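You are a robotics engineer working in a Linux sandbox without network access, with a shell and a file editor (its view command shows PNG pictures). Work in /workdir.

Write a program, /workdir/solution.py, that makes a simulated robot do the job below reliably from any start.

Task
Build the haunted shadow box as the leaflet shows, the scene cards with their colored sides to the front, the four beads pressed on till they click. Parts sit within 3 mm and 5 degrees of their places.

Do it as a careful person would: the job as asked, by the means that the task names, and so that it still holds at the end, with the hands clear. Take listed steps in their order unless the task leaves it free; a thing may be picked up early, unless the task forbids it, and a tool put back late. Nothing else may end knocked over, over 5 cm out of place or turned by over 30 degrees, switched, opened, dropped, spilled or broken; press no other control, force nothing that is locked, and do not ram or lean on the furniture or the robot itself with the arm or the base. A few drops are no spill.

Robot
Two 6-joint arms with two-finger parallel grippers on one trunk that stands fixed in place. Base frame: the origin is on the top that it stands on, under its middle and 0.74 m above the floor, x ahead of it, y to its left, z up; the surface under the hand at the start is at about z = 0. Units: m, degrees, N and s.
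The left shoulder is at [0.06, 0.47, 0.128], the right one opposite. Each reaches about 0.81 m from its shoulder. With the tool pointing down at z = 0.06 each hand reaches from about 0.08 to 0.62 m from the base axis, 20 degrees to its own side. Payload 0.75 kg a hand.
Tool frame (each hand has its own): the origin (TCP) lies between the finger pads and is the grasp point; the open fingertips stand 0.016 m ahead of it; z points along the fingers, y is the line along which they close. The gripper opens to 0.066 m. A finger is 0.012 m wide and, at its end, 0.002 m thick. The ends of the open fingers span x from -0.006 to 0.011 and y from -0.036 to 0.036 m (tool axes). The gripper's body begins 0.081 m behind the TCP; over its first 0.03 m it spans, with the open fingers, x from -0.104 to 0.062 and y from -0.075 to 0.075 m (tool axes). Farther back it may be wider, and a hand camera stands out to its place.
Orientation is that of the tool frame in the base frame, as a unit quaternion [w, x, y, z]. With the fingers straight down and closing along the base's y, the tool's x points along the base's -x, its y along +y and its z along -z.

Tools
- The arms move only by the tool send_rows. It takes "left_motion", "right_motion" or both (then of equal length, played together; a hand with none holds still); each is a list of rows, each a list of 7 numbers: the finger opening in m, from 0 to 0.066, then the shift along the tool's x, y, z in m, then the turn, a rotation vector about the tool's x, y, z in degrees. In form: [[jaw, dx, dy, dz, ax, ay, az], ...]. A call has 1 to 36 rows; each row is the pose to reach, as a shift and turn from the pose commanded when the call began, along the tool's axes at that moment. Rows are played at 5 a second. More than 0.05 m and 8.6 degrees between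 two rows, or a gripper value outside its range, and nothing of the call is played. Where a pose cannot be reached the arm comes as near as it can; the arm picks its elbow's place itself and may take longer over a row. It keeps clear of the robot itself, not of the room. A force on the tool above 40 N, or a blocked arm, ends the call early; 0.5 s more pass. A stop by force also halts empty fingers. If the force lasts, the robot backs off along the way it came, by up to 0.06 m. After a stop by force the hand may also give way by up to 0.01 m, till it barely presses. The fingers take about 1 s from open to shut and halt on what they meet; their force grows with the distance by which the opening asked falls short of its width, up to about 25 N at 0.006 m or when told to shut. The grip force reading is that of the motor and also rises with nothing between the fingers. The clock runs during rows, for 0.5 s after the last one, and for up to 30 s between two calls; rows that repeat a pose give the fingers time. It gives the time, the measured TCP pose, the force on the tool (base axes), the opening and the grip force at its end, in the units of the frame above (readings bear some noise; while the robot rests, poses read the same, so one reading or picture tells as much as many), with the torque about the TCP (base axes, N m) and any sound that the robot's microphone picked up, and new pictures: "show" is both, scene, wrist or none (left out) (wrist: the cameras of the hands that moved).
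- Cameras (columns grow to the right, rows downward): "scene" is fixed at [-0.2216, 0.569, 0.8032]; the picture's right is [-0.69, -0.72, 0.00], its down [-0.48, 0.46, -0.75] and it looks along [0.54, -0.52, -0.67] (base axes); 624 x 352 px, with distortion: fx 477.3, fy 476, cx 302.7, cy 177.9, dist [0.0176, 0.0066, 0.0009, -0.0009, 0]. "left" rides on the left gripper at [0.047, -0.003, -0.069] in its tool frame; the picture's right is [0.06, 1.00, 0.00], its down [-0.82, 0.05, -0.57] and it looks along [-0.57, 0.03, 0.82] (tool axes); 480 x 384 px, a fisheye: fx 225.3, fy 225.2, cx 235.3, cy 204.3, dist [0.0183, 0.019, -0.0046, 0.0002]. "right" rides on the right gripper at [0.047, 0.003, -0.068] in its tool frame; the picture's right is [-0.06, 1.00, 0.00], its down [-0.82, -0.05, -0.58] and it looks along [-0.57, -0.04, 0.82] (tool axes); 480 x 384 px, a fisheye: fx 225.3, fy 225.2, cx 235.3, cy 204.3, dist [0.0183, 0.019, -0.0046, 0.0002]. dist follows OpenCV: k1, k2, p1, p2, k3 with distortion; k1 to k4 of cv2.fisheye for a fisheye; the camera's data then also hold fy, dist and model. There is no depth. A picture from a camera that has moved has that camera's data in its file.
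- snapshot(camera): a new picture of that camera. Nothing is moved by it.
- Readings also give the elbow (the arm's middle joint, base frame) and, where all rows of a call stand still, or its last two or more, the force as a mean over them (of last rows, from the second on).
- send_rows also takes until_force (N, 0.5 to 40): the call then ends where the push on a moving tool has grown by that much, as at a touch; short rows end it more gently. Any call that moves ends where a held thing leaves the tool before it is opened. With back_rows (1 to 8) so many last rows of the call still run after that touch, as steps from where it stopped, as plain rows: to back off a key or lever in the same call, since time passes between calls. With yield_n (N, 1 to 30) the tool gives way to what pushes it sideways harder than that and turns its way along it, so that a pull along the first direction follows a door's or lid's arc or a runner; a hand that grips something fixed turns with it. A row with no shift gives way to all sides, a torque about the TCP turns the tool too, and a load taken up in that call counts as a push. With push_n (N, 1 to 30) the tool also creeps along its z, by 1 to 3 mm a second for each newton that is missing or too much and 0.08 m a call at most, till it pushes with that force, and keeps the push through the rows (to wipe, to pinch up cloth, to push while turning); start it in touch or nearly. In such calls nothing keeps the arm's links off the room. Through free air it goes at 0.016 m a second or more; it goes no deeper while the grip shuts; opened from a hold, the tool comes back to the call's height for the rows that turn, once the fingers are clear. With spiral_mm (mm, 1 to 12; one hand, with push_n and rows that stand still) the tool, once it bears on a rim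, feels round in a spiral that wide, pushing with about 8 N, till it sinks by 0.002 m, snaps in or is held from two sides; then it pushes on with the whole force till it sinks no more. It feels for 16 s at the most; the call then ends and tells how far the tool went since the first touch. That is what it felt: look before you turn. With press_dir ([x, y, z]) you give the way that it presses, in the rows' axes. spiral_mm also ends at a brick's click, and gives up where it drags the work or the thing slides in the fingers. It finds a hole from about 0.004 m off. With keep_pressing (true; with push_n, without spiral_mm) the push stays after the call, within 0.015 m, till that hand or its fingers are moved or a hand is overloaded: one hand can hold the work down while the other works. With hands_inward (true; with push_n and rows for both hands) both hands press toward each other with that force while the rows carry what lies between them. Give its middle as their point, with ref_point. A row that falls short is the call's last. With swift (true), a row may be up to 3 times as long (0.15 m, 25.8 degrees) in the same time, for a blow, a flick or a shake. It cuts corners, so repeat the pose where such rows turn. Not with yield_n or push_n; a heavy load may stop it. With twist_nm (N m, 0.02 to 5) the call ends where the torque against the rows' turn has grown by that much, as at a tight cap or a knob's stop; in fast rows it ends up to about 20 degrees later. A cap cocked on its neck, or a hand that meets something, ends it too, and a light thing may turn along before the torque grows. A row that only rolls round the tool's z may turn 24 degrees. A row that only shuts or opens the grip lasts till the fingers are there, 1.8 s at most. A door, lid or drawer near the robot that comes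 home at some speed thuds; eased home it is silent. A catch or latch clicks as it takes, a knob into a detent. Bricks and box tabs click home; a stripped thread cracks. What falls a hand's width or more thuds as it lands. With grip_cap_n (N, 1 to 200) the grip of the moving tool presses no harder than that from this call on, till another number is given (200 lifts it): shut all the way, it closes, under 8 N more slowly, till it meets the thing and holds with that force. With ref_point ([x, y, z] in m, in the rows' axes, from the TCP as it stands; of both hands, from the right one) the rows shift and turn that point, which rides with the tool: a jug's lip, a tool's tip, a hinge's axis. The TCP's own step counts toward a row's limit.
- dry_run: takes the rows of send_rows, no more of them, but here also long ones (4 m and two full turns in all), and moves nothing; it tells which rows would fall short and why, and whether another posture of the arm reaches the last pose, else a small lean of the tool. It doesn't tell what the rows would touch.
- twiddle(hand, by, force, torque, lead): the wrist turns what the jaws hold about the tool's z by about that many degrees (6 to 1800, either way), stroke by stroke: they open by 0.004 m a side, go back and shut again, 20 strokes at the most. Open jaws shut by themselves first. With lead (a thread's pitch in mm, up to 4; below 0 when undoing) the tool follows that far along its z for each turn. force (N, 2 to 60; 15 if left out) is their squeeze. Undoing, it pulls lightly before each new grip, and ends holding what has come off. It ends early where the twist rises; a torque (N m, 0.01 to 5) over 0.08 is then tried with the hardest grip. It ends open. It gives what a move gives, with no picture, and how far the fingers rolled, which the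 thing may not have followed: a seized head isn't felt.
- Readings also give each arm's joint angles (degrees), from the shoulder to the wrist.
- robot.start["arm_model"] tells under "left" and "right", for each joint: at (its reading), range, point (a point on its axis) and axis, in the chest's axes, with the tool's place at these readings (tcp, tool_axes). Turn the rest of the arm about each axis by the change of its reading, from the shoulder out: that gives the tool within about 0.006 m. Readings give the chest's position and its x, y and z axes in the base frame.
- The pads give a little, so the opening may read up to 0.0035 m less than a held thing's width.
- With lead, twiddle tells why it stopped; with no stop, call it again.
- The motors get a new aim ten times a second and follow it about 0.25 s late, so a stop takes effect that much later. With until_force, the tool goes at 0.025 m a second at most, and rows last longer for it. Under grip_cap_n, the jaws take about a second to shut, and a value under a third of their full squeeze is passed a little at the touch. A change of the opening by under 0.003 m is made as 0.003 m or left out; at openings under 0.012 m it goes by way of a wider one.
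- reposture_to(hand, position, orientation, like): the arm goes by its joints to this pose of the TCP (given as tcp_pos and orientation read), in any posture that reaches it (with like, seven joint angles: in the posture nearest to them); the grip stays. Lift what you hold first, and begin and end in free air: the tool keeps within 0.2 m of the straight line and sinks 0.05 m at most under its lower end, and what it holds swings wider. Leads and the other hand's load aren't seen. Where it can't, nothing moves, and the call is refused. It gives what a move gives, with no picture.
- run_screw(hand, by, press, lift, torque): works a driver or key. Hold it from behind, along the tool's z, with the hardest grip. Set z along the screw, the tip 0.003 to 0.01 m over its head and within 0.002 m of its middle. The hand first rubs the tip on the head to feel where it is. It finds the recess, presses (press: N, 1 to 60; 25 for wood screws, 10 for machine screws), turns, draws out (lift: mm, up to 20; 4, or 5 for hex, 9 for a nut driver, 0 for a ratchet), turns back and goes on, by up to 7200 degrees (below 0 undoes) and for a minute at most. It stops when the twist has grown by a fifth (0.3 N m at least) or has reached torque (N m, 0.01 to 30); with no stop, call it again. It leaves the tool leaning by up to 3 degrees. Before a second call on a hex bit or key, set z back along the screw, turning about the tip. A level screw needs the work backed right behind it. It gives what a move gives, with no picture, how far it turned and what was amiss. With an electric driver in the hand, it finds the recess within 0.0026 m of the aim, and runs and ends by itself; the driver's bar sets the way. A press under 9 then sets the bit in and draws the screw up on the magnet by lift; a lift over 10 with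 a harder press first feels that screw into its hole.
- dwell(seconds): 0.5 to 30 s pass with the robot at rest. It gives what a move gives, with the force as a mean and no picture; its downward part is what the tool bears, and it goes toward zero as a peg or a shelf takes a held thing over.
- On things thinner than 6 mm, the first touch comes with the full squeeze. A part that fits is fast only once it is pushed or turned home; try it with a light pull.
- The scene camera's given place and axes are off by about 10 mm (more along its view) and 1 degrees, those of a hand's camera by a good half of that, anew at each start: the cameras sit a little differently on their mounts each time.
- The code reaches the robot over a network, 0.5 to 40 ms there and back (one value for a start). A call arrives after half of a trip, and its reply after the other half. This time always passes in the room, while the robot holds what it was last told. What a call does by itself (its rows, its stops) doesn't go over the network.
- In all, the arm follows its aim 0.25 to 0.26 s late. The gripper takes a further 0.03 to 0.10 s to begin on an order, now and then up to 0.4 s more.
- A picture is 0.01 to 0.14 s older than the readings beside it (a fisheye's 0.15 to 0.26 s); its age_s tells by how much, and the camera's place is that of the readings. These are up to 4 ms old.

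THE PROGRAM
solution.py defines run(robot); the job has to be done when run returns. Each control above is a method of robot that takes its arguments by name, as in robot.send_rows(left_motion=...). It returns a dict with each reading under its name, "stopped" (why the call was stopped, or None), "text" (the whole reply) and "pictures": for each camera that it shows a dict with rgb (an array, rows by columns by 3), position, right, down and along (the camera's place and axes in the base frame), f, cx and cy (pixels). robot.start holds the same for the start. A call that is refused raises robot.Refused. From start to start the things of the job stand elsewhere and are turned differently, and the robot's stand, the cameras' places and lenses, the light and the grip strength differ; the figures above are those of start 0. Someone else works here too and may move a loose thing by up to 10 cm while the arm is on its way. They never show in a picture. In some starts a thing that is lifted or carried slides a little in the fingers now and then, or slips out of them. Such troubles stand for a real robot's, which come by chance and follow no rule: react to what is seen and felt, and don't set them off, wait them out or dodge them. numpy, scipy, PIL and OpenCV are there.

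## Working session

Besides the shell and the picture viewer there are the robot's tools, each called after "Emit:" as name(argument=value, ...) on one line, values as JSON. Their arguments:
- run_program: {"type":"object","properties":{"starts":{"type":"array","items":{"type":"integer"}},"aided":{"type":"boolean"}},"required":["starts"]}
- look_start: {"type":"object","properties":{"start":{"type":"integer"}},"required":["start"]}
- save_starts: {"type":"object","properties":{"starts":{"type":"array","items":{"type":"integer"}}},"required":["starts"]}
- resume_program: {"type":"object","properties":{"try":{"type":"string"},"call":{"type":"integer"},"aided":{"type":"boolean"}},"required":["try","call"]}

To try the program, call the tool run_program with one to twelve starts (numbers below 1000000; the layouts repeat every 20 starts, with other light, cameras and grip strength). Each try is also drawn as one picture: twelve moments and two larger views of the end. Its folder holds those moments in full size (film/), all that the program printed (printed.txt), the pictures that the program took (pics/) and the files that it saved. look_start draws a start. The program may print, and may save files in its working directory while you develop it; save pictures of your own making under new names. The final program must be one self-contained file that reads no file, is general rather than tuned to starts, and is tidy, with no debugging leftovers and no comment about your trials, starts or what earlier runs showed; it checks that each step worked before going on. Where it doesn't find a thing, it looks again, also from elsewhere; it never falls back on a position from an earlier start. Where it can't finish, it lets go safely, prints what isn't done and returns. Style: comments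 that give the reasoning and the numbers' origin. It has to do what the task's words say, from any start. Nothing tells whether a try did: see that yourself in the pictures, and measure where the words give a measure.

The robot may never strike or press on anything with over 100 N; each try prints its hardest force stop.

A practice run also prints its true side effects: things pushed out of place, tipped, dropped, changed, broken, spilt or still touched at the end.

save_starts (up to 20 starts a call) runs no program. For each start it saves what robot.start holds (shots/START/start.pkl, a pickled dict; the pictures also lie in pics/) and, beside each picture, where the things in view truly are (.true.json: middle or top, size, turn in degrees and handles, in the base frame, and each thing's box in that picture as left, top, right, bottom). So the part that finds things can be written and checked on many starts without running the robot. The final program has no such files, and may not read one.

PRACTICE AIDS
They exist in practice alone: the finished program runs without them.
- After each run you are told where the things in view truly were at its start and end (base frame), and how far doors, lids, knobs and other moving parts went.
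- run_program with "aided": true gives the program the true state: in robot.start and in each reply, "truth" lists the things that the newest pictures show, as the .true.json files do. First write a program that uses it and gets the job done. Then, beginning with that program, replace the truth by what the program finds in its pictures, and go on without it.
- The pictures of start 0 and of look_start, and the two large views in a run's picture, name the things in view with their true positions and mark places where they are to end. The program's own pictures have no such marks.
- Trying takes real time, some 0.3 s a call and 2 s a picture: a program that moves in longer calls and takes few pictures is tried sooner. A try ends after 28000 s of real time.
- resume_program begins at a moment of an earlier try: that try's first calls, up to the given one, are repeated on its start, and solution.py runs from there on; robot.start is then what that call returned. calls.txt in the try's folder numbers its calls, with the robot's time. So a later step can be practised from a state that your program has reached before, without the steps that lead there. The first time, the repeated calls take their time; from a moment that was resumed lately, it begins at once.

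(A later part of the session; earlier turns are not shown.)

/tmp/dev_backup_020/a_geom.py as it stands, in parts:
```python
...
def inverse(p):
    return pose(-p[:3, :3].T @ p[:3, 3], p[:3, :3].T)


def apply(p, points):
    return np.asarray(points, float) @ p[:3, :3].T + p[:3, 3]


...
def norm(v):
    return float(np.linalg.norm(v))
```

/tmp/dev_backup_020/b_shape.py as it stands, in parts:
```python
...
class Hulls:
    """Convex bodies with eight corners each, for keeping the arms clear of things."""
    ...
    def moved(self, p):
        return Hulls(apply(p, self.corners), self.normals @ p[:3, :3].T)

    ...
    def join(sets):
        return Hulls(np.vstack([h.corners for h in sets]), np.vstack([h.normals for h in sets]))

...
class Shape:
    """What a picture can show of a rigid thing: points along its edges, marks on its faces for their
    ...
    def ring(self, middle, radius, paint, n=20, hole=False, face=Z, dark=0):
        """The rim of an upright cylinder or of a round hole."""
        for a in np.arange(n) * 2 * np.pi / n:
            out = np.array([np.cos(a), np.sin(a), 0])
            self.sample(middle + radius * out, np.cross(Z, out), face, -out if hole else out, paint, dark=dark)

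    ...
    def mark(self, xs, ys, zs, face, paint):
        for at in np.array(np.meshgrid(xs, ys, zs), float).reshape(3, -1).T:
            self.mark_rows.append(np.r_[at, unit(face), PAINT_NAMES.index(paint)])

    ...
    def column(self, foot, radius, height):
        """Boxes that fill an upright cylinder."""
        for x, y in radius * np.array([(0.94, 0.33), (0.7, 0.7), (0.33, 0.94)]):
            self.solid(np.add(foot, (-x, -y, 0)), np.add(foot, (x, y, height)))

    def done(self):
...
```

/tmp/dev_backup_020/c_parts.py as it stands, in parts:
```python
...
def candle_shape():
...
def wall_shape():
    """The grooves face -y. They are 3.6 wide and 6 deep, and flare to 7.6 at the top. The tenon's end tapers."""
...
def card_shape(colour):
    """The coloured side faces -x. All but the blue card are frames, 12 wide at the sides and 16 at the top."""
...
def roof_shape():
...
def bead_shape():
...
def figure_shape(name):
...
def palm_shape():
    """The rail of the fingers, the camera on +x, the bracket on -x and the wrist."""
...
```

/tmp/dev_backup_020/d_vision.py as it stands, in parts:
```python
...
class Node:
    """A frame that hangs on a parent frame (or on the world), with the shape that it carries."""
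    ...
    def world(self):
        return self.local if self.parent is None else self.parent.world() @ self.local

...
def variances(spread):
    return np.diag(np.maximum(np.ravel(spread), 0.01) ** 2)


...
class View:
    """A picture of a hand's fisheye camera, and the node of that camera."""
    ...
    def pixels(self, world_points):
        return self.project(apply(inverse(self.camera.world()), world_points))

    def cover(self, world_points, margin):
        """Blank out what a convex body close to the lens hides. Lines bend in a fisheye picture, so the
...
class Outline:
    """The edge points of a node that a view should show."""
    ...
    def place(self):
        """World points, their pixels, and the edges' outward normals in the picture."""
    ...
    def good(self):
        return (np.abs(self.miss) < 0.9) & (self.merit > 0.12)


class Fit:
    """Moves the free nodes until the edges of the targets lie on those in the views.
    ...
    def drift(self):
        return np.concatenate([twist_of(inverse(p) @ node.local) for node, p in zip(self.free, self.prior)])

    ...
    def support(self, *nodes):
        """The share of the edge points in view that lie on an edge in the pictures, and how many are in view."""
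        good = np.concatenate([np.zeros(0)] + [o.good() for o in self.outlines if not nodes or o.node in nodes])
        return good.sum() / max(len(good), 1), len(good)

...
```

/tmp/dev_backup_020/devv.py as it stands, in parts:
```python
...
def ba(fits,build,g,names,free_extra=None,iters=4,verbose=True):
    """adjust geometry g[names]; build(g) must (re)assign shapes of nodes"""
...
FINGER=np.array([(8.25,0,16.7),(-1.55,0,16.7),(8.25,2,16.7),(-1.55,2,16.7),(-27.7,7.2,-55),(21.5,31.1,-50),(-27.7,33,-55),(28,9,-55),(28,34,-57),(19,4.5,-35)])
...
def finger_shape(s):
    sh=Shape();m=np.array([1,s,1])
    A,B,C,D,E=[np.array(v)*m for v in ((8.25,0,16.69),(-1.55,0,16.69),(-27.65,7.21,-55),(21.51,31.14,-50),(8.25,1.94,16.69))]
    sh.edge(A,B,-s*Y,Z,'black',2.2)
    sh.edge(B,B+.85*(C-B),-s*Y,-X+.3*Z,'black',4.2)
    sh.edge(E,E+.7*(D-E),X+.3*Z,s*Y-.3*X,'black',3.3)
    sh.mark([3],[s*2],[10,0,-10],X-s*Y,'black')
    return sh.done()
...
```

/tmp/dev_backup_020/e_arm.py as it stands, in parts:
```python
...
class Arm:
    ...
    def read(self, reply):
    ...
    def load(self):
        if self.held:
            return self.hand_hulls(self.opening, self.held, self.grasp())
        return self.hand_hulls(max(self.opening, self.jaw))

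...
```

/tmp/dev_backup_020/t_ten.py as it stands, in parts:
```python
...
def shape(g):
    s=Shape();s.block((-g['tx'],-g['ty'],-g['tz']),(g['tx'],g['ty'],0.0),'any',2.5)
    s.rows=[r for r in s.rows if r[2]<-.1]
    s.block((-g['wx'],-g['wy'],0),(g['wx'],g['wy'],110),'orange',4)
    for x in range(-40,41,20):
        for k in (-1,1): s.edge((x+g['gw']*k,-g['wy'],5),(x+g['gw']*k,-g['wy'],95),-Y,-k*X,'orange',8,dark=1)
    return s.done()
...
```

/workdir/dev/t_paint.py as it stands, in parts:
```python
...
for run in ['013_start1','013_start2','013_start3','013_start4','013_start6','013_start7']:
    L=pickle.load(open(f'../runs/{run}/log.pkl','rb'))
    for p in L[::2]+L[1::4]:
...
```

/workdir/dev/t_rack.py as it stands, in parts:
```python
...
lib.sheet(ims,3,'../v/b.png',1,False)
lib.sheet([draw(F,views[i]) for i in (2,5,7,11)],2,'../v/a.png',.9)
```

View /workdir/v/a.png

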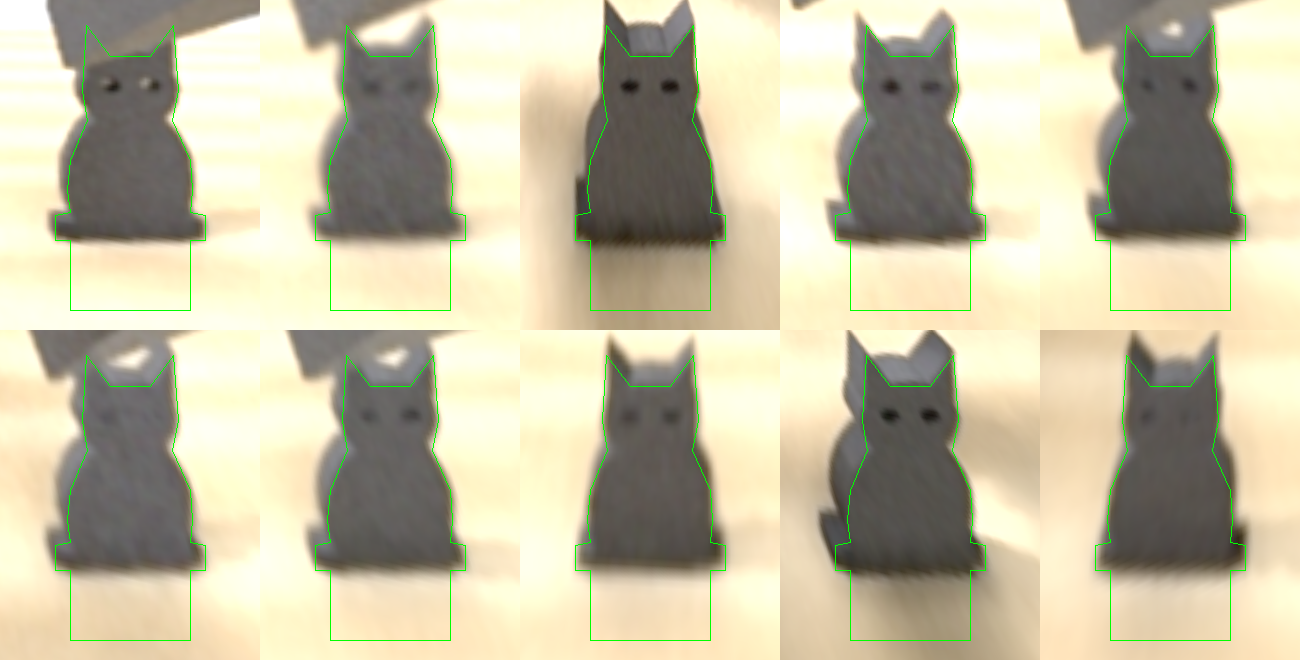

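```bash
cd /workdir; for d in 021_start40 019_start20 019_start25 019_start31; do echo == $d; grep -n -B17 "bead has caught" runs/$d/dbg.txt | grep -v "palm\|^[0-9]*-       base" | cut -c1-190; done
```

```text
== 021_start40
534-  [357] fit pics [106, 107] base:0.87/144 candle:0.44/27 candle:0.85/27 wall:0.82/11 wall:1.00/36 roof:0.86/146 bead:0.58/26
535-       pinch [-0.81 -0.02  0.57 -0.    0.13  0.  ] +- [0.28 0.19 0.42 1.16 1.88 0.73]
536-slid [-0.81 -0.02  0.57 -0.    0.13  0.  ]
537-  [358] t=544.7 right rows 1 at [393.1  39.2 196.2] err [-0.41  0.93  0.78] rot 0.16 F [5.2 7.9 2. ] jaw 14.6 
538-  [359] t=546.6 right rows 6 at [393.1  39.5 175.1] err [-0.42  1.26  1.76] rot 0.07 F [ 2.3  5.  -0.2] jaw 14.6 
539-  [360] t=547.7 right rows 2 at [393.2  39.4 173.6] err [-0.33  1.13  2.24] rot 0.16 F [4.9 7.4 2.8] jaw 14.6 contact
540-  [361] t=548.6 right rows 1 at [393.5  37.5 172.3] err [ 0.01 -0.84 -0.92] rot 0.3 F [-2.3 -2.9 -3.4] jaw 14.6 
541-  [362] t=549.5 right rows 1 at [393.   37.8 172.5] err [-0.46 -0.56 -0.22] rot 0.28 F [-1.6 -1.4 -1. ] jaw 14.6 
542-  [363] t=550.5 right rows 1 at [393.6  37.7 172.9] err [ 0.11 -0.65  0.06] rot 0.14 F [-1.3 -3.2 -1. ] jaw 14.6 
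543-hover [-0.62  0.27 13.49  0.1   0.25 -0.13]
544-  [364] t=552.4 right rows 6 at [393.5  38.5 162.7] err [-0.03  0.24 -1.15] rot 0.28 F [3.4 4.3 1.6] jaw 14.6 contact
545-probe [ 0.2  -0.11  3.35 -0.01  0.07  0.27]
546-  [365] t=553.3 right rows 1 at [394.   38.1 161. ] err [ 0.47 -0.16  0.57] rot 0.11 F [5.6 7.6 1. ] jaw 14.6 contact
547-  [367] fit pics [108, 109] base:0.90/132 candle:0.41/27 candle:0.81/27 wall:0.91/11 wall:1.00/35 roof:0.94/99 bead:0.74/27
548-       pinch [-0.05  0.01  0.06  0.15  0.45 -0.03] +- [0.4  0.19 0.35 1.16 1.49 0.85]
549-slid [ 0.3  -0.05 -0.08  0.85 13.84 -0.18]
550-seen [-2.13  2.    1.99 11.56  7.71 -0.27]
551:bead: the bead has caught on the way in
== 019_start20
638-  [422] t=687.5 left rows 5 at [322.6 112.  187.9] err [ 1.39 -0.77 -0.17] rot 0.25 F [0.1 1.  1.5] jaw 66.1 
639-  [424] fit pics [126, 127] base:0.76/153 wall:0.95/19 roof:0.93/163 bead:0.67/21 bead:0.71/17 bead:0.69/26
641-       pinch [-0.57  0.04  0.3   0.01  0.78 -0.  ] +- [0.26 0.19 0.36 1.16 1.81 0.74]
642-slid [-0.57  0.04  0.3   0.01  0.78 -0.  ]
643-  [425] t=688.9 right rows 1 at [273.4  32.4 195. ] err [-0.77 -0.8   0.22] rot 0.24 F [2.8 7.8 1.5] jaw 14.6 
644-  [426] t=690.8 right rows 6 at [272.9  33.5 172.6] err [-1.3   0.34 -0.21] rot 0.31 F [-0.5  1.3  2.4] jaw 14.6 
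645-  [427] t=691.8 right rows 1 at [273.8  32.9 170.3] err [-0.4  -0.28 -0.48] rot 0.06 F [3.  8.  0.1] jaw 14.6 contact
646-hover [ 0.3   0.4  11.52  0.04 -0.    0.05]
647-  [428] t=693.5 right rows 5 at [273.9  33.2 163.3] err [-0.28  0.03  0.08] rot 0.2 F [-0.7 -1.   1.3] jaw 14.6 contact
648-probe [ 0.35  0.05  4.58 -0.02 -0.19 -0.05]
649-  [429] t=694.5 right rows 1 at [274.3  34.  160.5] err [0.1  0.81 0.7 ] rot 0.23 F [0.8 1.4 5.8] jaw 14.6 contact
650-  [431] fit pics [128, 129] base:0.79/145 wall:0.95/22 roof:0.88/112 bead:0.50/20 bead:0.65/17 bead:0.91/32
652-       pinch [ 0.12  0.01 -0.02  0.05  0.89 -0.  ] +- [0.24 0.18 0.26 1.13 1.15 0.86]
653-slid [-0.18 -0.1  -0.37  0.71  8.66  0.19]
654-seen [ 0.06  0.75  2.25  8.5  -0.74 -0.35]
655:bead: the bead has caught on the way in
== 019_start25
571-slid [ 0.2  -0.02 -0.91  0.08 -0.43  0.  ]
572-  [392] t=592.0 right rows 1 at [ 344.7 -114.4  195.1] err [ 1.07  0.22 -0.26] rot 0.35 F [1.  0.6 0.3] jaw 14.7 
573-  [393] t=592.9 right rows 1 at [ 344.7 -114.4  195.2] err [1.07 0.24 0.1 ] rot 0.32 F [ 0.8  0.5 -0.7] jaw 14.7 
574-  [394] t=593.8 right rows 1 at [ 343.7 -113.5  195.5] err [0.07 1.13 0.25] rot 0.34 F [2.  1.2 0.5] jaw 14.7 
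575-  [395] t=595.7 right rows 6 at [ 343.6 -115.7  172.2] err [ 0.19 -1.02 -0.44] rot 0.27 F [2.9 3.2 1.8] jaw 14.7 
576-  [396] t=596.6 right rows 1 at [ 343.7 -115.4  170. ] err [ 0.29 -0.62 -0.63] rot 0.16 F [-3.2 -4.3 -1.7] jaw 14.7 contact
577-  [397] t=597.5 right rows 1 at [ 343.8 -115.2  170.1] err [ 0.39 -0.49  0.11] rot 0.26 F [ 0.3 -1.3 -0.9] jaw 14.7 
578-  [398] t=598.5 right rows 1 at [ 344.1 -114.8  170.2] err [ 0.69 -0.11  0.09] rot 0.35 F [2.4 2.1 0.8] jaw 14.7 
579-  [399] t=599.4 right rows 1 at [ 344.  -114.8  170.3] err [ 0.58 -0.11  0.1 ] rot 0.28 F [ 0.5  1.2 -0.2] jaw 14.7 
580-hover [-0.26 -0.61 11.68 -0.17  0.05 -0.21]
581-  [400] t=601.1 right rows 5 at [ 343.7 -115.1  162.7] err [ 0.29 -0.35 -0.44] rot 0.3 F [1.1 2.9 1.1] jaw 14.7 contact
582-probe [-0.39 -0.22  4.06  0.02  0.01  0.3 ]
583-  [401] t=602.0 right rows 1 at [ 343.8 -115.2  160.7] err [ 0.39 -0.46  1.07] rot 0.29 F [0.8 0.1 2. ] jaw 14.7 contact
584-  [403] fit pics [115, 116] base:0.75/108 candle:0.79/28 candle:0.79/28 wall:0.00/3 wall:1.00/8 green card:0.00/1 white card:0.00/2 roof:0.93/135 bead:0.65/26 bead:0.81/32
586-slid [-0.88 -0.08 -0.3  -0.34  8.94 -0.51]
587-seen [-0.59 -1.01  2.54 -7.71  4.77  0.28]
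588:bead: the bead has caught on the way in
== 019_start31
474-  [335] fit pics [105, 106] base:0.88/120 candle:0.37/27 candle:0.70/27 wall:0.92/13 wall:0.66/44 roof:0.89/129 bead:0.64/28
477-slid [-0.15 -0.07  0.02  0.21 -0.19 -0.04]
478-  [336] t=525.1 right rows 6 at [357.5  48.9 174.5] err [0.66 0.21 1.68] rot 0.38 F [3.7 5.8 1.7] jaw 14.5 
479-  [337] t=526.3 right rows 2 at [357.4  49.3 174.7] err [0.55 0.6  3.86] rot 0.36 F [3.9 5.3 2.3] jaw 14.5 contact
480-  [338] t=527.2 right rows 1 at [357.2  49.3 170. ] err [ 0.42  0.54 -0.75] rot 0.21 F [0.4 1.5 2.5] jaw 14.5 
481-  [339] t=528.1 right rows 1 at [356.2  48.3 169.2] err [-0.64 -0.49 -0.47] rot 0.33 F [-2.2 -2.5 -1.8] jaw 14.5 
482-  [340] t=529.0 right rows 1 at [356.4  48.3 169.6] err [-0.42 -0.51  0.04] rot 0.2 F [ 0.   0.  -1.2] jaw 14.5 
483-hover [-0.57  0.42 10.85 -0.08  0.22  0.16]
484-  [341] t=530.8 right rows 5 at [356.7  49.1 161.7] err [-0.12  0.39 -1.55] rot 0.23 F [2.  3.3 1.8] jaw 14.5 contact
485-probe [0.3  0.14 2.94 0.01 0.22 0.07]
486-  [342] t=531.7 right rows 1 at [356.5  49.  161. ] err [-0.34  0.29  1.22] rot 0.2 F [ 4.4  6.4 -0.3] jaw 14.5 contact
487-  [344] fit pics [107, 108] base:0.83/111 candle:0.37/27 candle:0.74/27 wall:0.92/13 wall:0.67/43 roof:0.94/82 bead:0.75/32
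489-slid [-0.13 -0.19  0.21  0.27 13.9  -0.28]
490-seen [-1.83  0.93  2.55  4.48 13.1   0.3 ]
491:bead: the bead has caught on the way in
```

```bash
cd /workdir/dev; cat > t_near.py <<'E'
"""zoom on a named node in logged pictures: t_near.py "[(run,[pics],name,k)]" half_mm"""
import pickle,numpy as np,cv2,sys
from f_world import *
SH=dict(bead=bead_shape(),candle=candle_shape(),wall=wall_shape(),roof=roof_shape(),**{n:figure_shape(n) for n in FIGURES},**{c+' card':card_shape(c) for c in CARD_COLOURS})
ims=[];R=float(sys.argv[2]);S=int(sys.argv[4]) if len(sys.argv)>4 else 330
for run,pics,name,k in eval(sys.argv[1]):
    L=pickle.load(open(f'../runs/{run}/log.pkl','rb'))
    for i in pics:
        p=L[i];v=View(p,Node('c',p['cam']));ws=[w for n,w in p['poses'] if n==name]
        if k is None:
            tools=[w for n,w in p['poses'] if n=='palm'];w=min(ws,key=lambda w:min(norm((w-t)[:3,3]) for t in tools))
        else: w=ws[k]
        n=Node(name,w,None,SH[name]);c=apply(w,n.shape.at.mean(0));px=v.pixels(c);r=225*R/norm(c-p['cam'][:3,3]);s=S/2/r
        M=np.array([[-s,0,S/2+s*px[0]],[0,-s,S/2+s*px[1]]])
        im=np.clip(cv2.warpAffine(v.rgb,M,(S,S),flags=cv2.INTER_CUBIC),0,9)**.7*240;im=np.clip(im,0,255).astype(np.uint8)
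        for q in Outline(v,n,[n]).place()[1]: cv2.circle(im,tuple(np.int32((M@np.r_[q,1])*16)),24,(0,255,0),-1,cv2.LINE_AA,4)
        cv2.putText(im,f'{run[4:]} {i} {p["hand"]}',(4,14),0,.45,(255,255,0),1);ims.append(im)
cols=int(sys.argv[3])
while len(ims)%cols: ims.append(ims[0]*0)
cv2.imwrite('../v/a.png',np.vstack([np.hstack(ims[i:i+cols]) for i in range(0,len(ims),cols)])[...,::-1])
E
python3 t_near.py "[('021_start40',[106,107,108,109],'bead',None),('019_start20',[126,127,128,129],'bead',None),('019_start31',[105,106,107,108],'bead',None)]" 20 4
```

```text
(no output)
```

View /workdir/v/a.png

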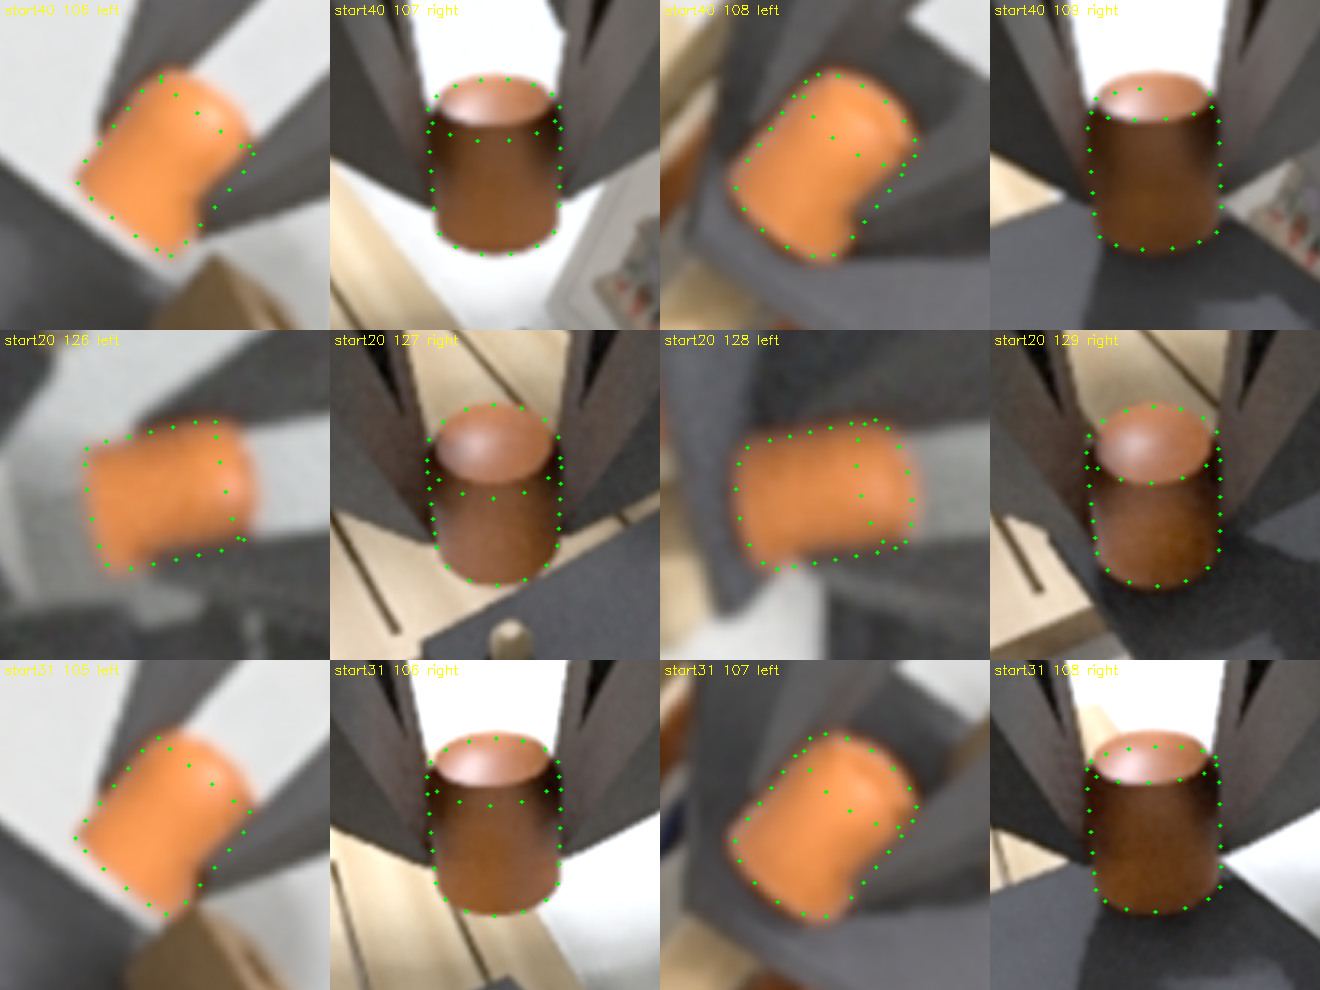

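```bash
cd /workdir/dev; cat > t_bead.py <<'E'
import pickle,numpy as np,glob,sys
from f_world import *
import devv
def shape(g):
    s = Shape(box((-7.5, -7.5, 0), (7.5, 7.5, 18)))
    s.rod(np.zeros(3), 15, g['r'], "orange", 5)
    s.ring(np.zeros(3), g['r0'], "orange", 14, face=-Z)
    s.ring(g['z1'] * Z, g['r1'], "orange", 14)
    s.column((0, 0, 0), 6.6, 16)
    s.mark([-3, 3], [-3, 3], [17.5], Z, "orange")
    return s.done()
sets=[]
for d in sorted(glob.glob('../runs/019_start2[0-7]')):
    L=pickle.load(open(d+'/log.pkl','rb'))
    for a,b in zip(L,L[1:]):
        if 'poses' in a and 'poses' in b and b['call']==a['call']+1 and 14<b['opening']<15.2:
            tool=[w for n,w in b['poses'] if n=='palm'][b['hand']=='right']
            w=min([w for n,w in b['poses'] if n=='bead'],key=lambda w:norm((w-tool)[:3,3]))
            if norm((w-tool)[:3,3])>30 or w[2,3]<160: continue
            sets.append((a,b,w))
print(len(sets))
fits=[];nodes=[]
g=dict(r=7.8,r0=7.8,r1=6.8,z1=17.8)
for a,b,w in sets:
    n=Node('bead',w.copy(),None,shape(g));vs=[];sc=[n]
    F=[Node('f',x,None,finger_shape(s)) for x,s in zip([x for k,x in b['poses'] if k=='finger'],(-1,1,-1,1))]
    for p,own in ((a,F[:2] if a['hand']=='left' else F[2:]),(b,F[:2] if b['hand']=='left' else F[2:])):
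        v=View(p,Node('c',p['cam']));v.own=set(own)
        for f,s in zip(own,(-1,1)): v.cover(apply(f.world(),FINGER*[1,s,1]),2)
        vs.append(v)
    fits.append(Fit(vs,[n],[n],variances([1,1,1,1.5,1.5,.1]),[n]+F));nodes.append(n)
def build(g):
    s=shape(g)
    for n in nodes: n.shape=s
for k in range(2):
    g=devv.ba(fits,build,g,['r','r0','r1','z1'])
    print(np.mean([f.support()[0] for f in fits]),np.min([f.support()[0] for f in fits]),np.mean([f.drift() for f in fits],0),np.std([f.drift() for f in fits],0))
ims=[]
for f,n in list(zip(fits,nodes))[::4][:6]:
  for o in f.outlines:
    v=o.view;c=apply(n.local,[0,0,9]);px=v.pixels(c);r=225*15/norm(c-v.camera.world()[:3,3]);S=330;s=S/2/r
    M=np.array([[-s,0,S/2+s*px[0]],[0,-s,S/2+s*px[1]]])
    im=np.clip(np.clip(cv2.warpAffine(v.rgb,M,(S,S),flags=cv2.INTER_CUBIC),0,9)**.7*240,0,255).astype(np.uint8)
    for q,k in zip(o.place()[1],o.good()): cv2.circle(im,tuple(np.int32((M@np.r_[q,1])*16)),28,(0,255,0) if k else (0,0,255),-1,cv2.LINE_AA,4)
    ims.append(im)
while len(ims)%4: ims.append(ims[0]*0)
cv2.imwrite('../v/a.png',np.vstack([np.hstack(ims[i:i+4]) for i in range(0,len(ims),4)])[...,::-1])
E
OMP_NUM_THREADS=1 python3 t_bead.py
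```

```text
34
rms 0.316 r=7.92±0.06 r0=7.90±0.07 r1=6.44±0.03 z1=17.20±0.08
0.8843779494622983 0.5714285714285714 [ 0.08  0.05  0.03 -0.12  0.16  0.  ] [0.1  0.07 0.13 0.32 0.37 0.  ]
rms 0.319 r=7.92±0.06 r0=7.90±0.07 r1=6.43±0.03 z1=17.18±0.08
0.8763951171897273 0.5294117647058824 [ 0.08  0.05  0.05 -0.1   0.15  0.  ] [0.1  0.06 0.12 0.34 0.35 0.  ]
```

View /workdir/v/a.png

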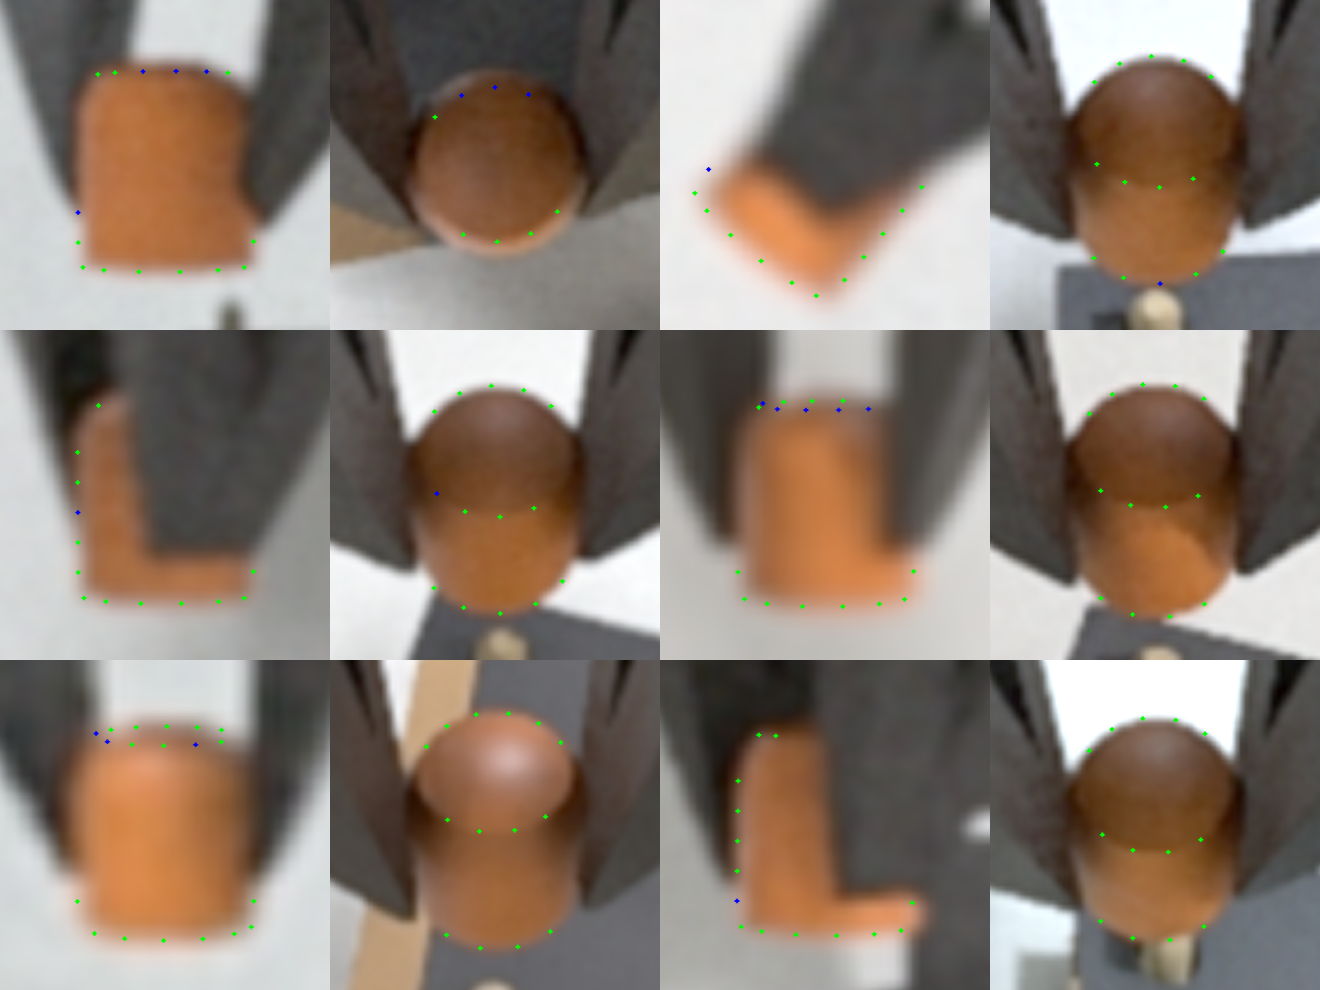

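```bash
cd /workdir; ls runs/020_start40/pics/*.png | tail -8; python3 -c "
import cv2,numpy as np,glob
fs=sorted(glob.glob('runs/020_start40/pics/*.png'))[-6:]
ims=[cv2.imread(f)[::-1,::-1] for f in fs]
cv2.imwrite('v/a.png',np.vstack([np.hstack(ims[i:i+3]) for i in (0,3)]))"
```

```text
runs/020_start40/pics/355_right.png
runs/020_start40/pics/360_left.png
runs/020_start40/pics/361_right.png
runs/020_start40/pics/364_right.png
runs/020_start40/pics/374_left.png
runs/020_start40/pics/375_right.png
runs/020_start40/pics/386_left.png
runs/020_start40/pics/387_right.png
```

View /workdir/v/a.png

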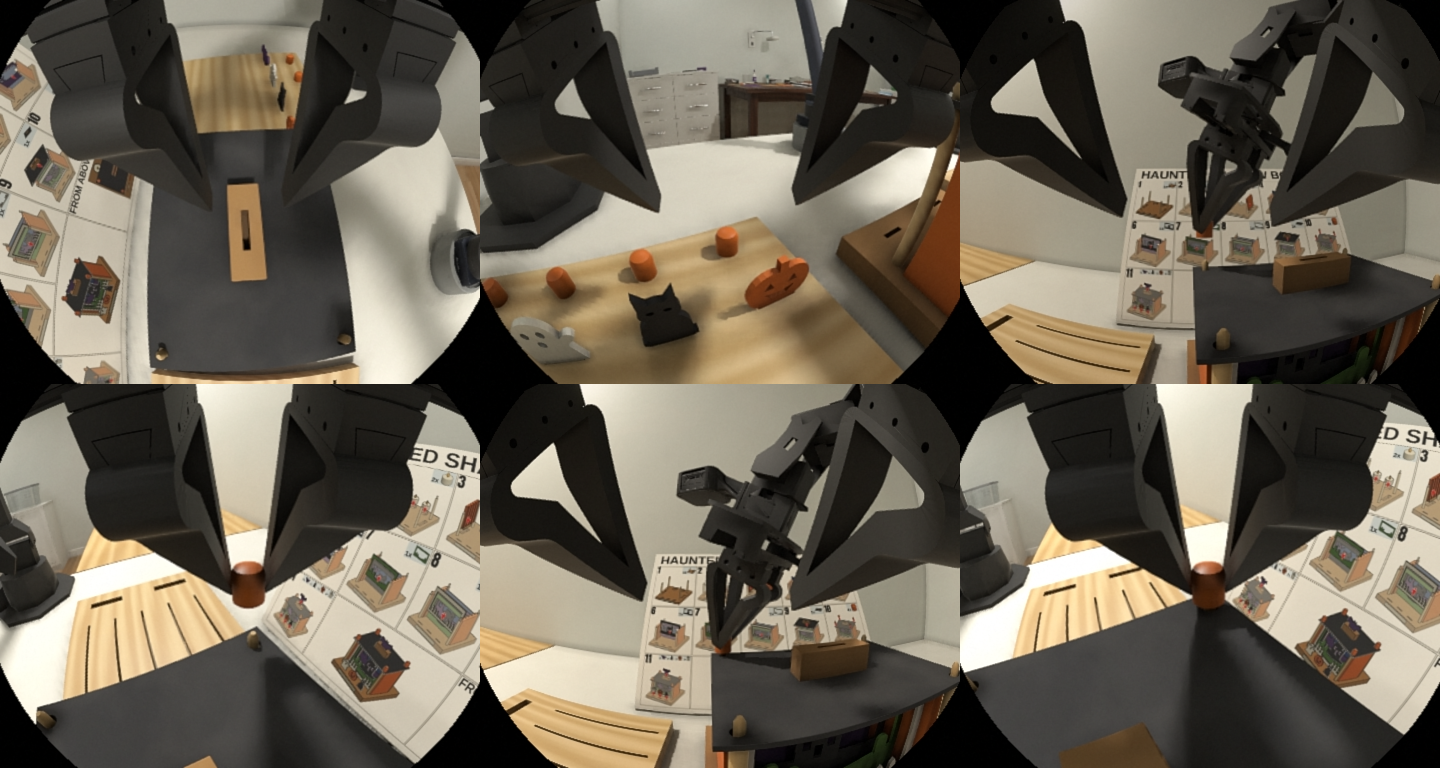

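```bash
cd /workdir; for x in "019_start25 ghost" "019_start28 ghost" "019_start31 pumpkin" "019_start29 wall" "018_start14 cat"; do set -- $x; echo == $x; grep -B22 "$2 has caught" runs/$1/dbg.txt | grep "fit pics\|hover\|probe\|seen\|slid\|rocked\|contact" | sed 's/base:.* \([a-z]*:[0-9./]*\)$/\1/' | cut -c1-150; done
```

```text
== 019_start25 ghost
rocked [ 0.92  0.17 11.18  0.33 -0.02 -0.31]
  [547] t=823.2 right rows 2 at [193.2  13.8  76.2] err [-0.34  0.84  2.77] rot 0.52 F [ 0.8 -0.1 -2.7] jaw 38.1 contact
hover [-0.38 -0.07 18.01  0.2  -0.13 -0.01]
  [550] t=827.0 right rows 6 at [193.5  12.2  69.9] err [-0.12 -0.75  3.99] rot 0.31 F [-2.1 -5.7  6. ] jaw 38.1 contact
probe [-0.29 -0.85 13.51  0.25 -0.13 -0.12]
  [551] t=828.1 right rows 2 at [194.9  14.8  73.6] err [0.54 1.48 0.18] rot 0.12 F [-1.3 -5.  -0.7] jaw 38.1 contact
hover [ 0.63  0.89 17.57 -0.17  0.12  0.14]
  [555] t=832.7 right rows 6 at [194.9  13.   68. ] err [ 0.55 -0.28  2.13] rot 0.43 F [-0.6 -0.6  6.3] jaw 38.1 contact
probe [ 1.42 -0.36 11.67 -0.15 -0.37  0.14]
  [556] t=835.7 right rows 11 at [196.6  12.7  66. ] err [ 2.23 -0.61  1.09] rot 0.6 F [ 1.   6.4 -1.6] jaw 38.1 contact
rocked [ 2.87 -0.4   9.6   0.3  -0.1  -0.51]
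  [557] t=837.0 right rows 3 at [197.   12.5  62.8] err [ 3.16 -0.8   7.43] rot 1.16 F [-0.3 -1.8  8.8] jaw 38.1 contact
  [559] fit pics [153, 154] ghost:0.96/24
slid [ 0.3  -0.44 -0.38 -0.49 -6.07 -0.95]
seen [ 0.1  -0.31  6.98  0.04  5.36  0.34]
== 019_start28 ghost
slid [ 0.02 -0.4   1.5  -2.52  0.5  -0.1 ]
  [485] t=782.1 right rows 4 at [226.9   6.3  76.1] err [0.51 0.49 0.73] rot 0.14 F [ 1.8  6.8 -1. ] jaw 38.0 contact
hover [-0.34 -0.91 17.75 -0.15  0.15 -0.07]
  [489] t=786.8 right rows 6 at [226.    4.9  69.9] err [-0.36 -0.93  1.98] rot 0.22 F [-1.2 -2.5  3.9] jaw 38.0 contact
probe [-0.63 -0.96 11.46 -0.07  0.2  -0.02]
  [490] t=789.5 right rows 10 at [226.4   6.5  69.7] err [0.05 0.71 2.8 ] rot 0.54 F [ 2.2  6.6 -0.5] jaw 38.0 contact
rocked [ 0.49  0.99 11.35  0.33 -0.42 -0.01]
  [491] t=790.7 right rows 2 at [226.9   5.3  76. ] err [ 0.74 -0.19  0.63] rot 0.15 F [-1.  -0.2 -2.9] jaw 38.0 contact
hover [-0.13  0.27 17.62  0.41  0.15  0.08]
  [495] t=795.4 right rows 6 at [226.7   5.   68.1] err [ 0.5  -0.54  0.17] rot 0.12 F [-0.3 -3.1  2.8] jaw 38.0 contact
probe [ 0.11 -0.96  9.66 -0.08  0.08 -0.05]
  [496] t=796.7 right rows 3 at [231.1   5.7  66.3] err [ 4.68 -0.18  8.86] rot 1.0 F [ 0.2 -2.1  9.9] jaw 38.0 contact
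  [498] fit pics [153, 154] ghost:0.92/25
slid [ 0.18  0.41 -2.52  1.96 -8.36  0.15]
seen [-0.8   0.62 10.82  2.43  7.56  0.07]
== 019_start31 pumpkin
  [484] fit pics [141, 142] pumpkin:0.98/62
slid [ 0.16 -0.04 -0.53  0.7  -2.47  0.11]
  [487] t=767.6 right rows 1 at [222.2 -51.1  65.5] err [ 0.37  0.18 -0.47] rot 0.31 F [ 0.9 -5.3  0.7] jaw 38.0 contact
  [489] fit pics [143, 144] pumpkin:0.97/61
slid [ 0.12 -0.02 -0.2   0.02 -0.52 -0.06]
  [490] t=769.1 right rows 1 at [221.5 -51.8  64.2] err [-0.64 -0.61  0.27] rot 0.25 F [ 0.   6.2 -1.2] jaw 38.0 contact
hover [-0.64 -0.45 17.47 -0.2   0.06  0.04]
  [494] t=773.8 right rows 6 at [222.1 -51.5  55.1] err [-0.04 -0.3  -1.4 ] rot 0.15 F [-0.2  0.2  2. ] jaw 38.0 contact
probe [-0.11 -0.36  8.1  -0.1   0.04 -0.11]
  [495] t=774.9 right rows 2 at [222.1 -51.3  47.7] err [-0.03 -0.11  1.74] rot 0.41 F [-3.2 -1.3  5.8] jaw 38.0 contact
  [497] fit pics [145, 146] pumpkin:0.97/29
slid [-0.94 -0.2   1.08 -4.4  13.29 -3.5 ]
seen [-4.98  0.05  1.59  0.63 13.22  5.32]
== 019_start29 wall
probe [ 0.94 -0.83 12.87 -0.27 -0.15  0.15]
  [154] t=234.9 left rows 11 at [364.7  40.2 134.2] err [ 0.66 -0.04  4.26] rot 0.46 F [-3.3  6.6  3. ] jaw 13.3 contact
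rocked [ 1.3  -0.68 12.71 -0.32 -0.32  0.01]
  [155] t=236.0 left rows 2 at [363.5  40.6 136.1] err [-0.23  0.58 -2.34] rot 0.2 F [-2.2  5.4 -1.9] jaw 13.3 contact
hover [-0.2   0.05 15.36  0.14 -0.04 -0.04]
  [157] t=238.7 left rows 5 at [365.4  40.  133.4] err [1.63 0.08 2.44] rot 0.56 F [ 3.  -2.5  7.4] jaw 13.3 contact
probe [ 2.07 -0.68 11.88 -0.19 -0.36  0.39]
  [158] t=241.6 left rows 11 at [364.6  40.9 133.1] err [0.82 0.88 3.14] rot 0.56 F [-3.2  6.8  2.8] jaw 13.3 contact
rocked [ 1.27 -0.14 11.59 -0.34 -0.36  0.25]
  [159] t=242.7 left rows 2 at [364.2  40.5 136.9] err [-0.35  0.21 -1.52] rot 0.13 F [-3.4  5.9 -1.7] jaw 13.3 contact
hover [ 0.16  1.24 15.88  0.21  0.02  0.14]
  [163] t=247.2 left rows 5 at [366.6  40.5 132. ] err [2.01 0.17 1.02] rot 0.57 F [ 2.7 -3.3  7.5] jaw 13.3 contact
probe [ 3.53 -0.09 10.44 -0.13 -0.48  0.28]
  [164] t=248.5 left rows 3 at [367.7  40.5 131.1] err [ 3.63  0.22 10.68] rot 1.18 F [ 1.  -1.9 13.9] jaw 13.3 contact
  [166] fit pics [48, 49] wall:0.94/186
slid [-0.08 -0.06 -0.36 -0.29  6.13  0.84]
seen [-5.21 -0.06 11.4  -0.18  5.15 -0.59]
== 018_start14 cat
  [567] t=871.9 right rows 1 at [ 233.4 -108.2   79.9] err [ 0.25 -0.15 -0.68] rot 0.1 F [ 0.  -1.  -3.4] jaw 18.6 contact
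  [569] fit pics [165, 166] cat:0.90/29
  [570] t=874.2 right rows 5 at [ 232.2 -109.    77.2] err [ 0.64 -0.88 -1.22] rot 0.29 F [ 2.7  4.6 -1.1] jaw 18.6 contact
hover [ 0.35  0.63 15.68  0.24  0.21  0.12]
  [574] t=878.6 right rows 5 at [ 232.6 -107.4   74.7] err [1.06 0.75 3.78] rot 0.54 F [-1.3 -0.1 10.4] jaw 18.6 contact
probe [ 1.64  0.72 13.35  0.23 -0.47  0.11]
  [575] t=879.8 right rows 2 at [ 231.2 -107.5   78.7] err [-0.21  0.97  0.28] rot 0.45 F [-1.1  0.9 -3. ] jaw 18.6 contact
hover [-0.56 -0.81 17.61 -0.32  0.25 -0.06]
  [579] t=884.4 right rows 6 at [ 231.7 -108.4   71.3] err [0.31 0.07 0.36] rot 0.15 F [0.7 1.  2.6] jaw 18.6 contact
probe [ 0.02 -0.33  9.85 -0.02  0.02 -0.15]
  [580] t=885.7 right rows 3 at [ 231.8 -108.4   61.3] err [ 0.22 -0.23  0.84] rot 0.18 F [ 0.4 -0.7  6.7] jaw 18.6 contact
  [582] fit pics [167, 168] cat:0.89/9
seen [ 2.02 -0.96  6.39 -0.96 -4.9   0.97]
```

```bash
cd /workdir/dev; python3 t_near.py "[('019_start25',[151,152,153,154],'ghost',0),('019_start28',[151,152,153,154],'ghost',0),('019_start31',[143,144,145,146],'pumpkin',0),('018_start14',[165,166,167,168],'cat',0)]" 42 4 300
```

```text
(no output)
```

View /workdir/v/a.png

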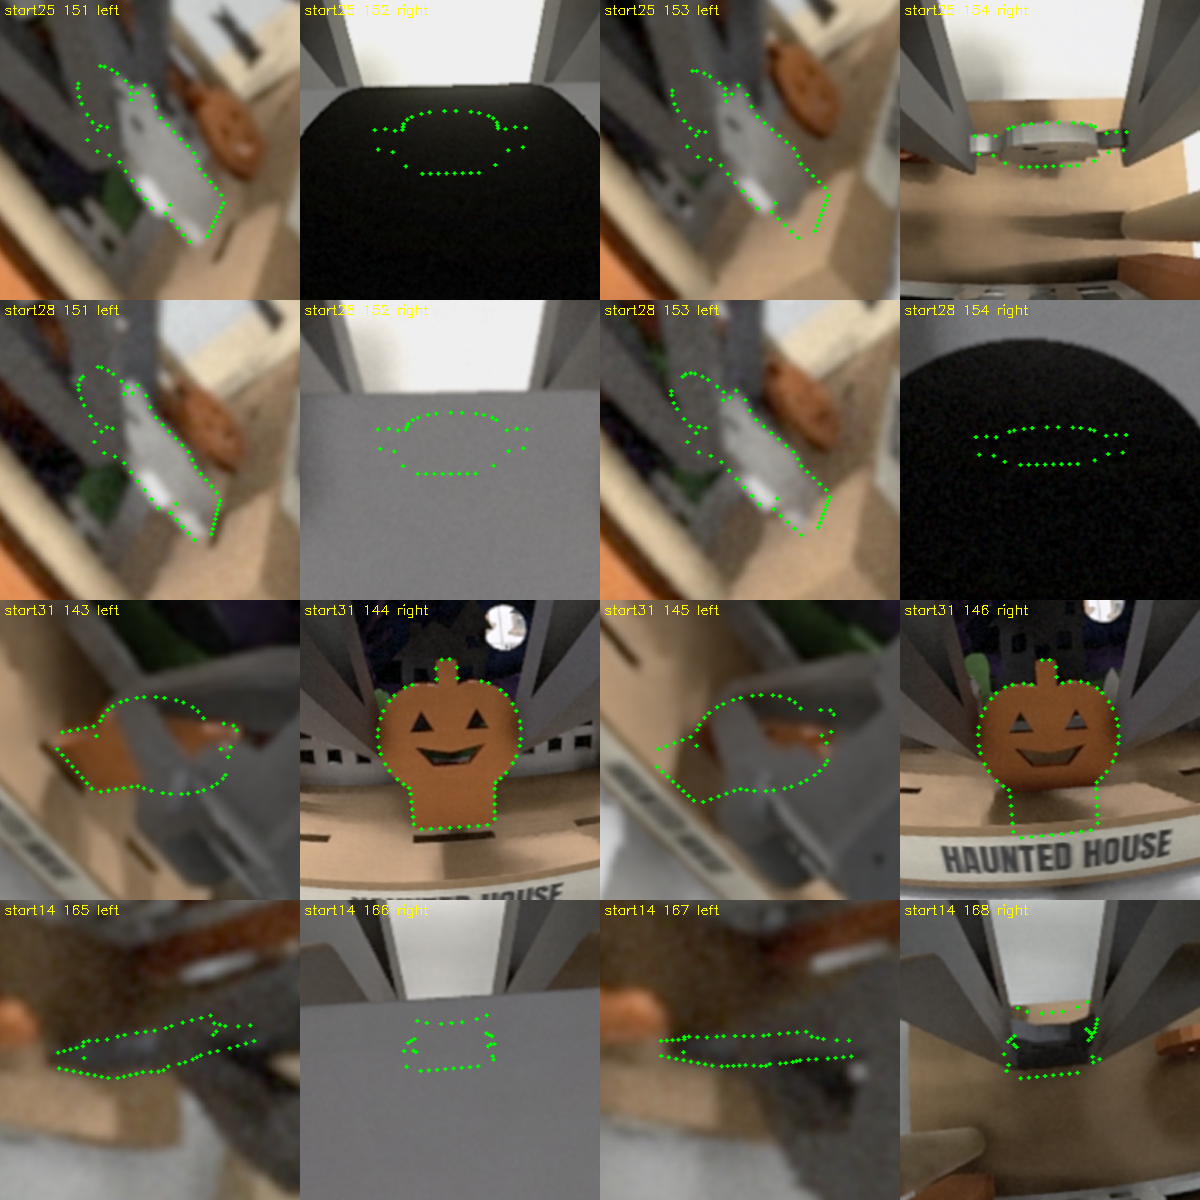

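```bash
cd /workdir/dev; python3 - <<'E'
import pickle,numpy as np,glob,re
from f_world import *
np.set_printoptions(precision=0,suppress=True)
P=palm_shape();R=roof_shape();B=bead_shape()
for d in sorted(glob.glob('../runs/018_start*'))+sorted(glob.glob('../runs/019_start*')):
    L=pickle.load(open(d+'/log.pkl','rb'));T=open(d+'/dbg.txt').read();out=[]
    for name in ('pumpkin','ghost','cat'):
        sec=T.split('===== '+name)
        if len(sec)<2: continue
        sec=sec[1].split('=====')[0]
        m=re.findall(r'fit pics \[(?:\d+, )?(\d+)\][^\n]*\n(?:      [^\n]*\n|slid[^\n]*\n)*seen',sec)
        if not m: continue
        p=L[int(m[-1])];D=p['poses'];tool=[w for n,w in D if n=='palm'][p['hand']=='right'];base=dict(D)['base']
        obs=Hulls.join([R.hulls.moved(dict(D)['roof'])]+[B.hulls.moved(w) for n,w in D if n=='bead'])
        gaps=[Hulls(c).moved(tool).gap(obs) for c in P.hulls.corners]
        t=inverse(base)@tool
        out.append(f"{name[:3]} {p['hand'][0]} cam{'>box' if t[0,0]>0 else '<rob'} lean {np.degrees(np.arccos(-t[2,2])):.0f} gap {min(gaps):.0f}@{np.argmin(gaps)} hov {sec.count('hover')}")
    print(d[8:],' | '.join(out))
E
```

```text
018_start10 pum r cam>box lean 32 gap 10@1 hov 1
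018_start11 pum r cam<rob lean 46 gap 32@2 hov 1 | gho r cam>box lean 16 gap 3@1 hov 1 | cat r cam>box lean 15 gap 6@1 hov 1
018_start12 pum r cam<rob lean 23 gap 6@2 hov 1 | gho r cam>box lean 40 gap 18@1 hov 37 | cat r cam>box lean 17 gap 10@1 hov 1
018_start13 pum r cam<rob lean 24 gap 6@2 hov 1 | gho r cam>box lean 16 gap 4@1 hov 1 | cat r cam>box lean 16 gap 8@1 hov 1
018_start14 pum r cam<rob lean 23 gap 6@2 hov 1 | gho r cam>box lean 16 gap 3@1 hov 1 | cat r cam>box lean 17 gap 8@1 hov 3
018_start15 pum r cam<rob lean 24 gap 4@2 hov 1 | gho r cam>box lean 16 gap 3@1 hov 1 | cat r cam>box lean 16 gap 8@1 hov 1
018_start16 pum r cam<rob lean 24 gap 6@2 hov 1 | gho r cam>box lean 15 gap 3@1 hov 1 | cat r cam>box lean 25 gap 10@1 hov 5
018_start17 pum r cam<rob lean 31 gap 13@2 hov 1 | gho r cam>box lean 17 gap 3@1 hov 1 | cat r cam>box lean 16 gap 7@1 hov 1
018_start18 pum r cam<rob lean 31 gap 13@2 hov 1 | gho r cam>box lean 25 gap 10@1 hov 1 | cat r cam>box lean 16 gap 8@1 hov 1
018_start2 pum r cam<rob lean 24 gap 7@2 hov 1 | gho r cam>box lean 16 gap 3@1 hov 1 | cat r cam>box lean 16 gap 8@1 hov 1
018_start7 pum r cam<rob lean 23 gap 6@2 hov 1 | gho r cam>box lean 16 gap 3@1 hov 1 | cat r cam>box lean 15 gap 6@1 hov 1
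018_start8 pum r cam<rob lean 32 gap 13@2 hov 1 | gho r cam>box lean 16 gap 4@1 hov 1 | cat r cam>box lean 16 gap 8@1 hov 1
019_start20 pum r cam<rob lean 24 gap 7@2 hov 1 | gho r cam>box lean 19 gap 3@1 hov 1 | cat r cam>box lean 20 gap 11@1 hov 1
019_start21 pum r cam<rob lean 24 gap 6@2 hov 1 | gho r cam>box lean 21 gap 4@1 hov 1 | cat r cam>box lean 16 gap 6@1 hov 1
019_start22 pum r cam<rob lean 24 gap 5@2 hov 2 | gho r cam>box lean 16 gap 3@1 hov 1 | cat r cam>box lean 20 gap 8@1 hov 2
019_start23 pum r cam<rob lean 31 gap 10@2 hov 1 | gho r cam>box lean 20 gap 4@1 hov 1 | cat r cam>box lean 20 gap 9@1 hov 1
019_start24 pum r cam<rob lean 24 gap 4@2 hov 1 | gho r cam>box lean 24 gap 5@1 hov 1 | cat r cam>box lean 20 gap 9@1 hov 1
019_start25 pum r cam<rob lean 20 gap 2@2 hov 1 | gho r cam>box lean 20 gap 5@1 hov 4 | cat r cam>box lean 20 gap 11@1 hov 1
019_start26 pum r cam<rob lean 32 gap 9@2 hov 1 | gho r cam>box lean 21 gap 5@1 hov 1 | cat r cam>box lean 21 gap 10@1 hov 1
019_start27 pum r cam<rob lean 24 gap 6@2 hov 1 | gho r cam>box lean 20 gap 4@1 hov 1 | cat r cam>box lean 20 gap 8@1 hov 1
019_start28 pum r cam<rob lean 32 gap 14@2 hov 1 | gho r cam>box lean 21 gap 6@1 hov 3 | cat r cam>box lean 20 gap 11@1 hov 1
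019_start29 pum r cam<rob lean 24 gap 7@2 hov 1 | gho r cam>box lean 26 gap 7@1 hov 1 | cat r cam>box lean 20 gap 10@1 hov 1
019_start30 pum r cam<rob lean 23 gap 4@2 hov 1 | gho r cam>box lean 20 gap 4@1 hov 1 | cat r cam>box lean 20 gap 11@1 hov 1
019_start31 pum r cam<rob lean 48 gap 33@2 hov 2 | gho r cam>box lean 22 gap 4@1 hov 1 | cat r cam>box lean 21 gap 9@1 hov 1
```

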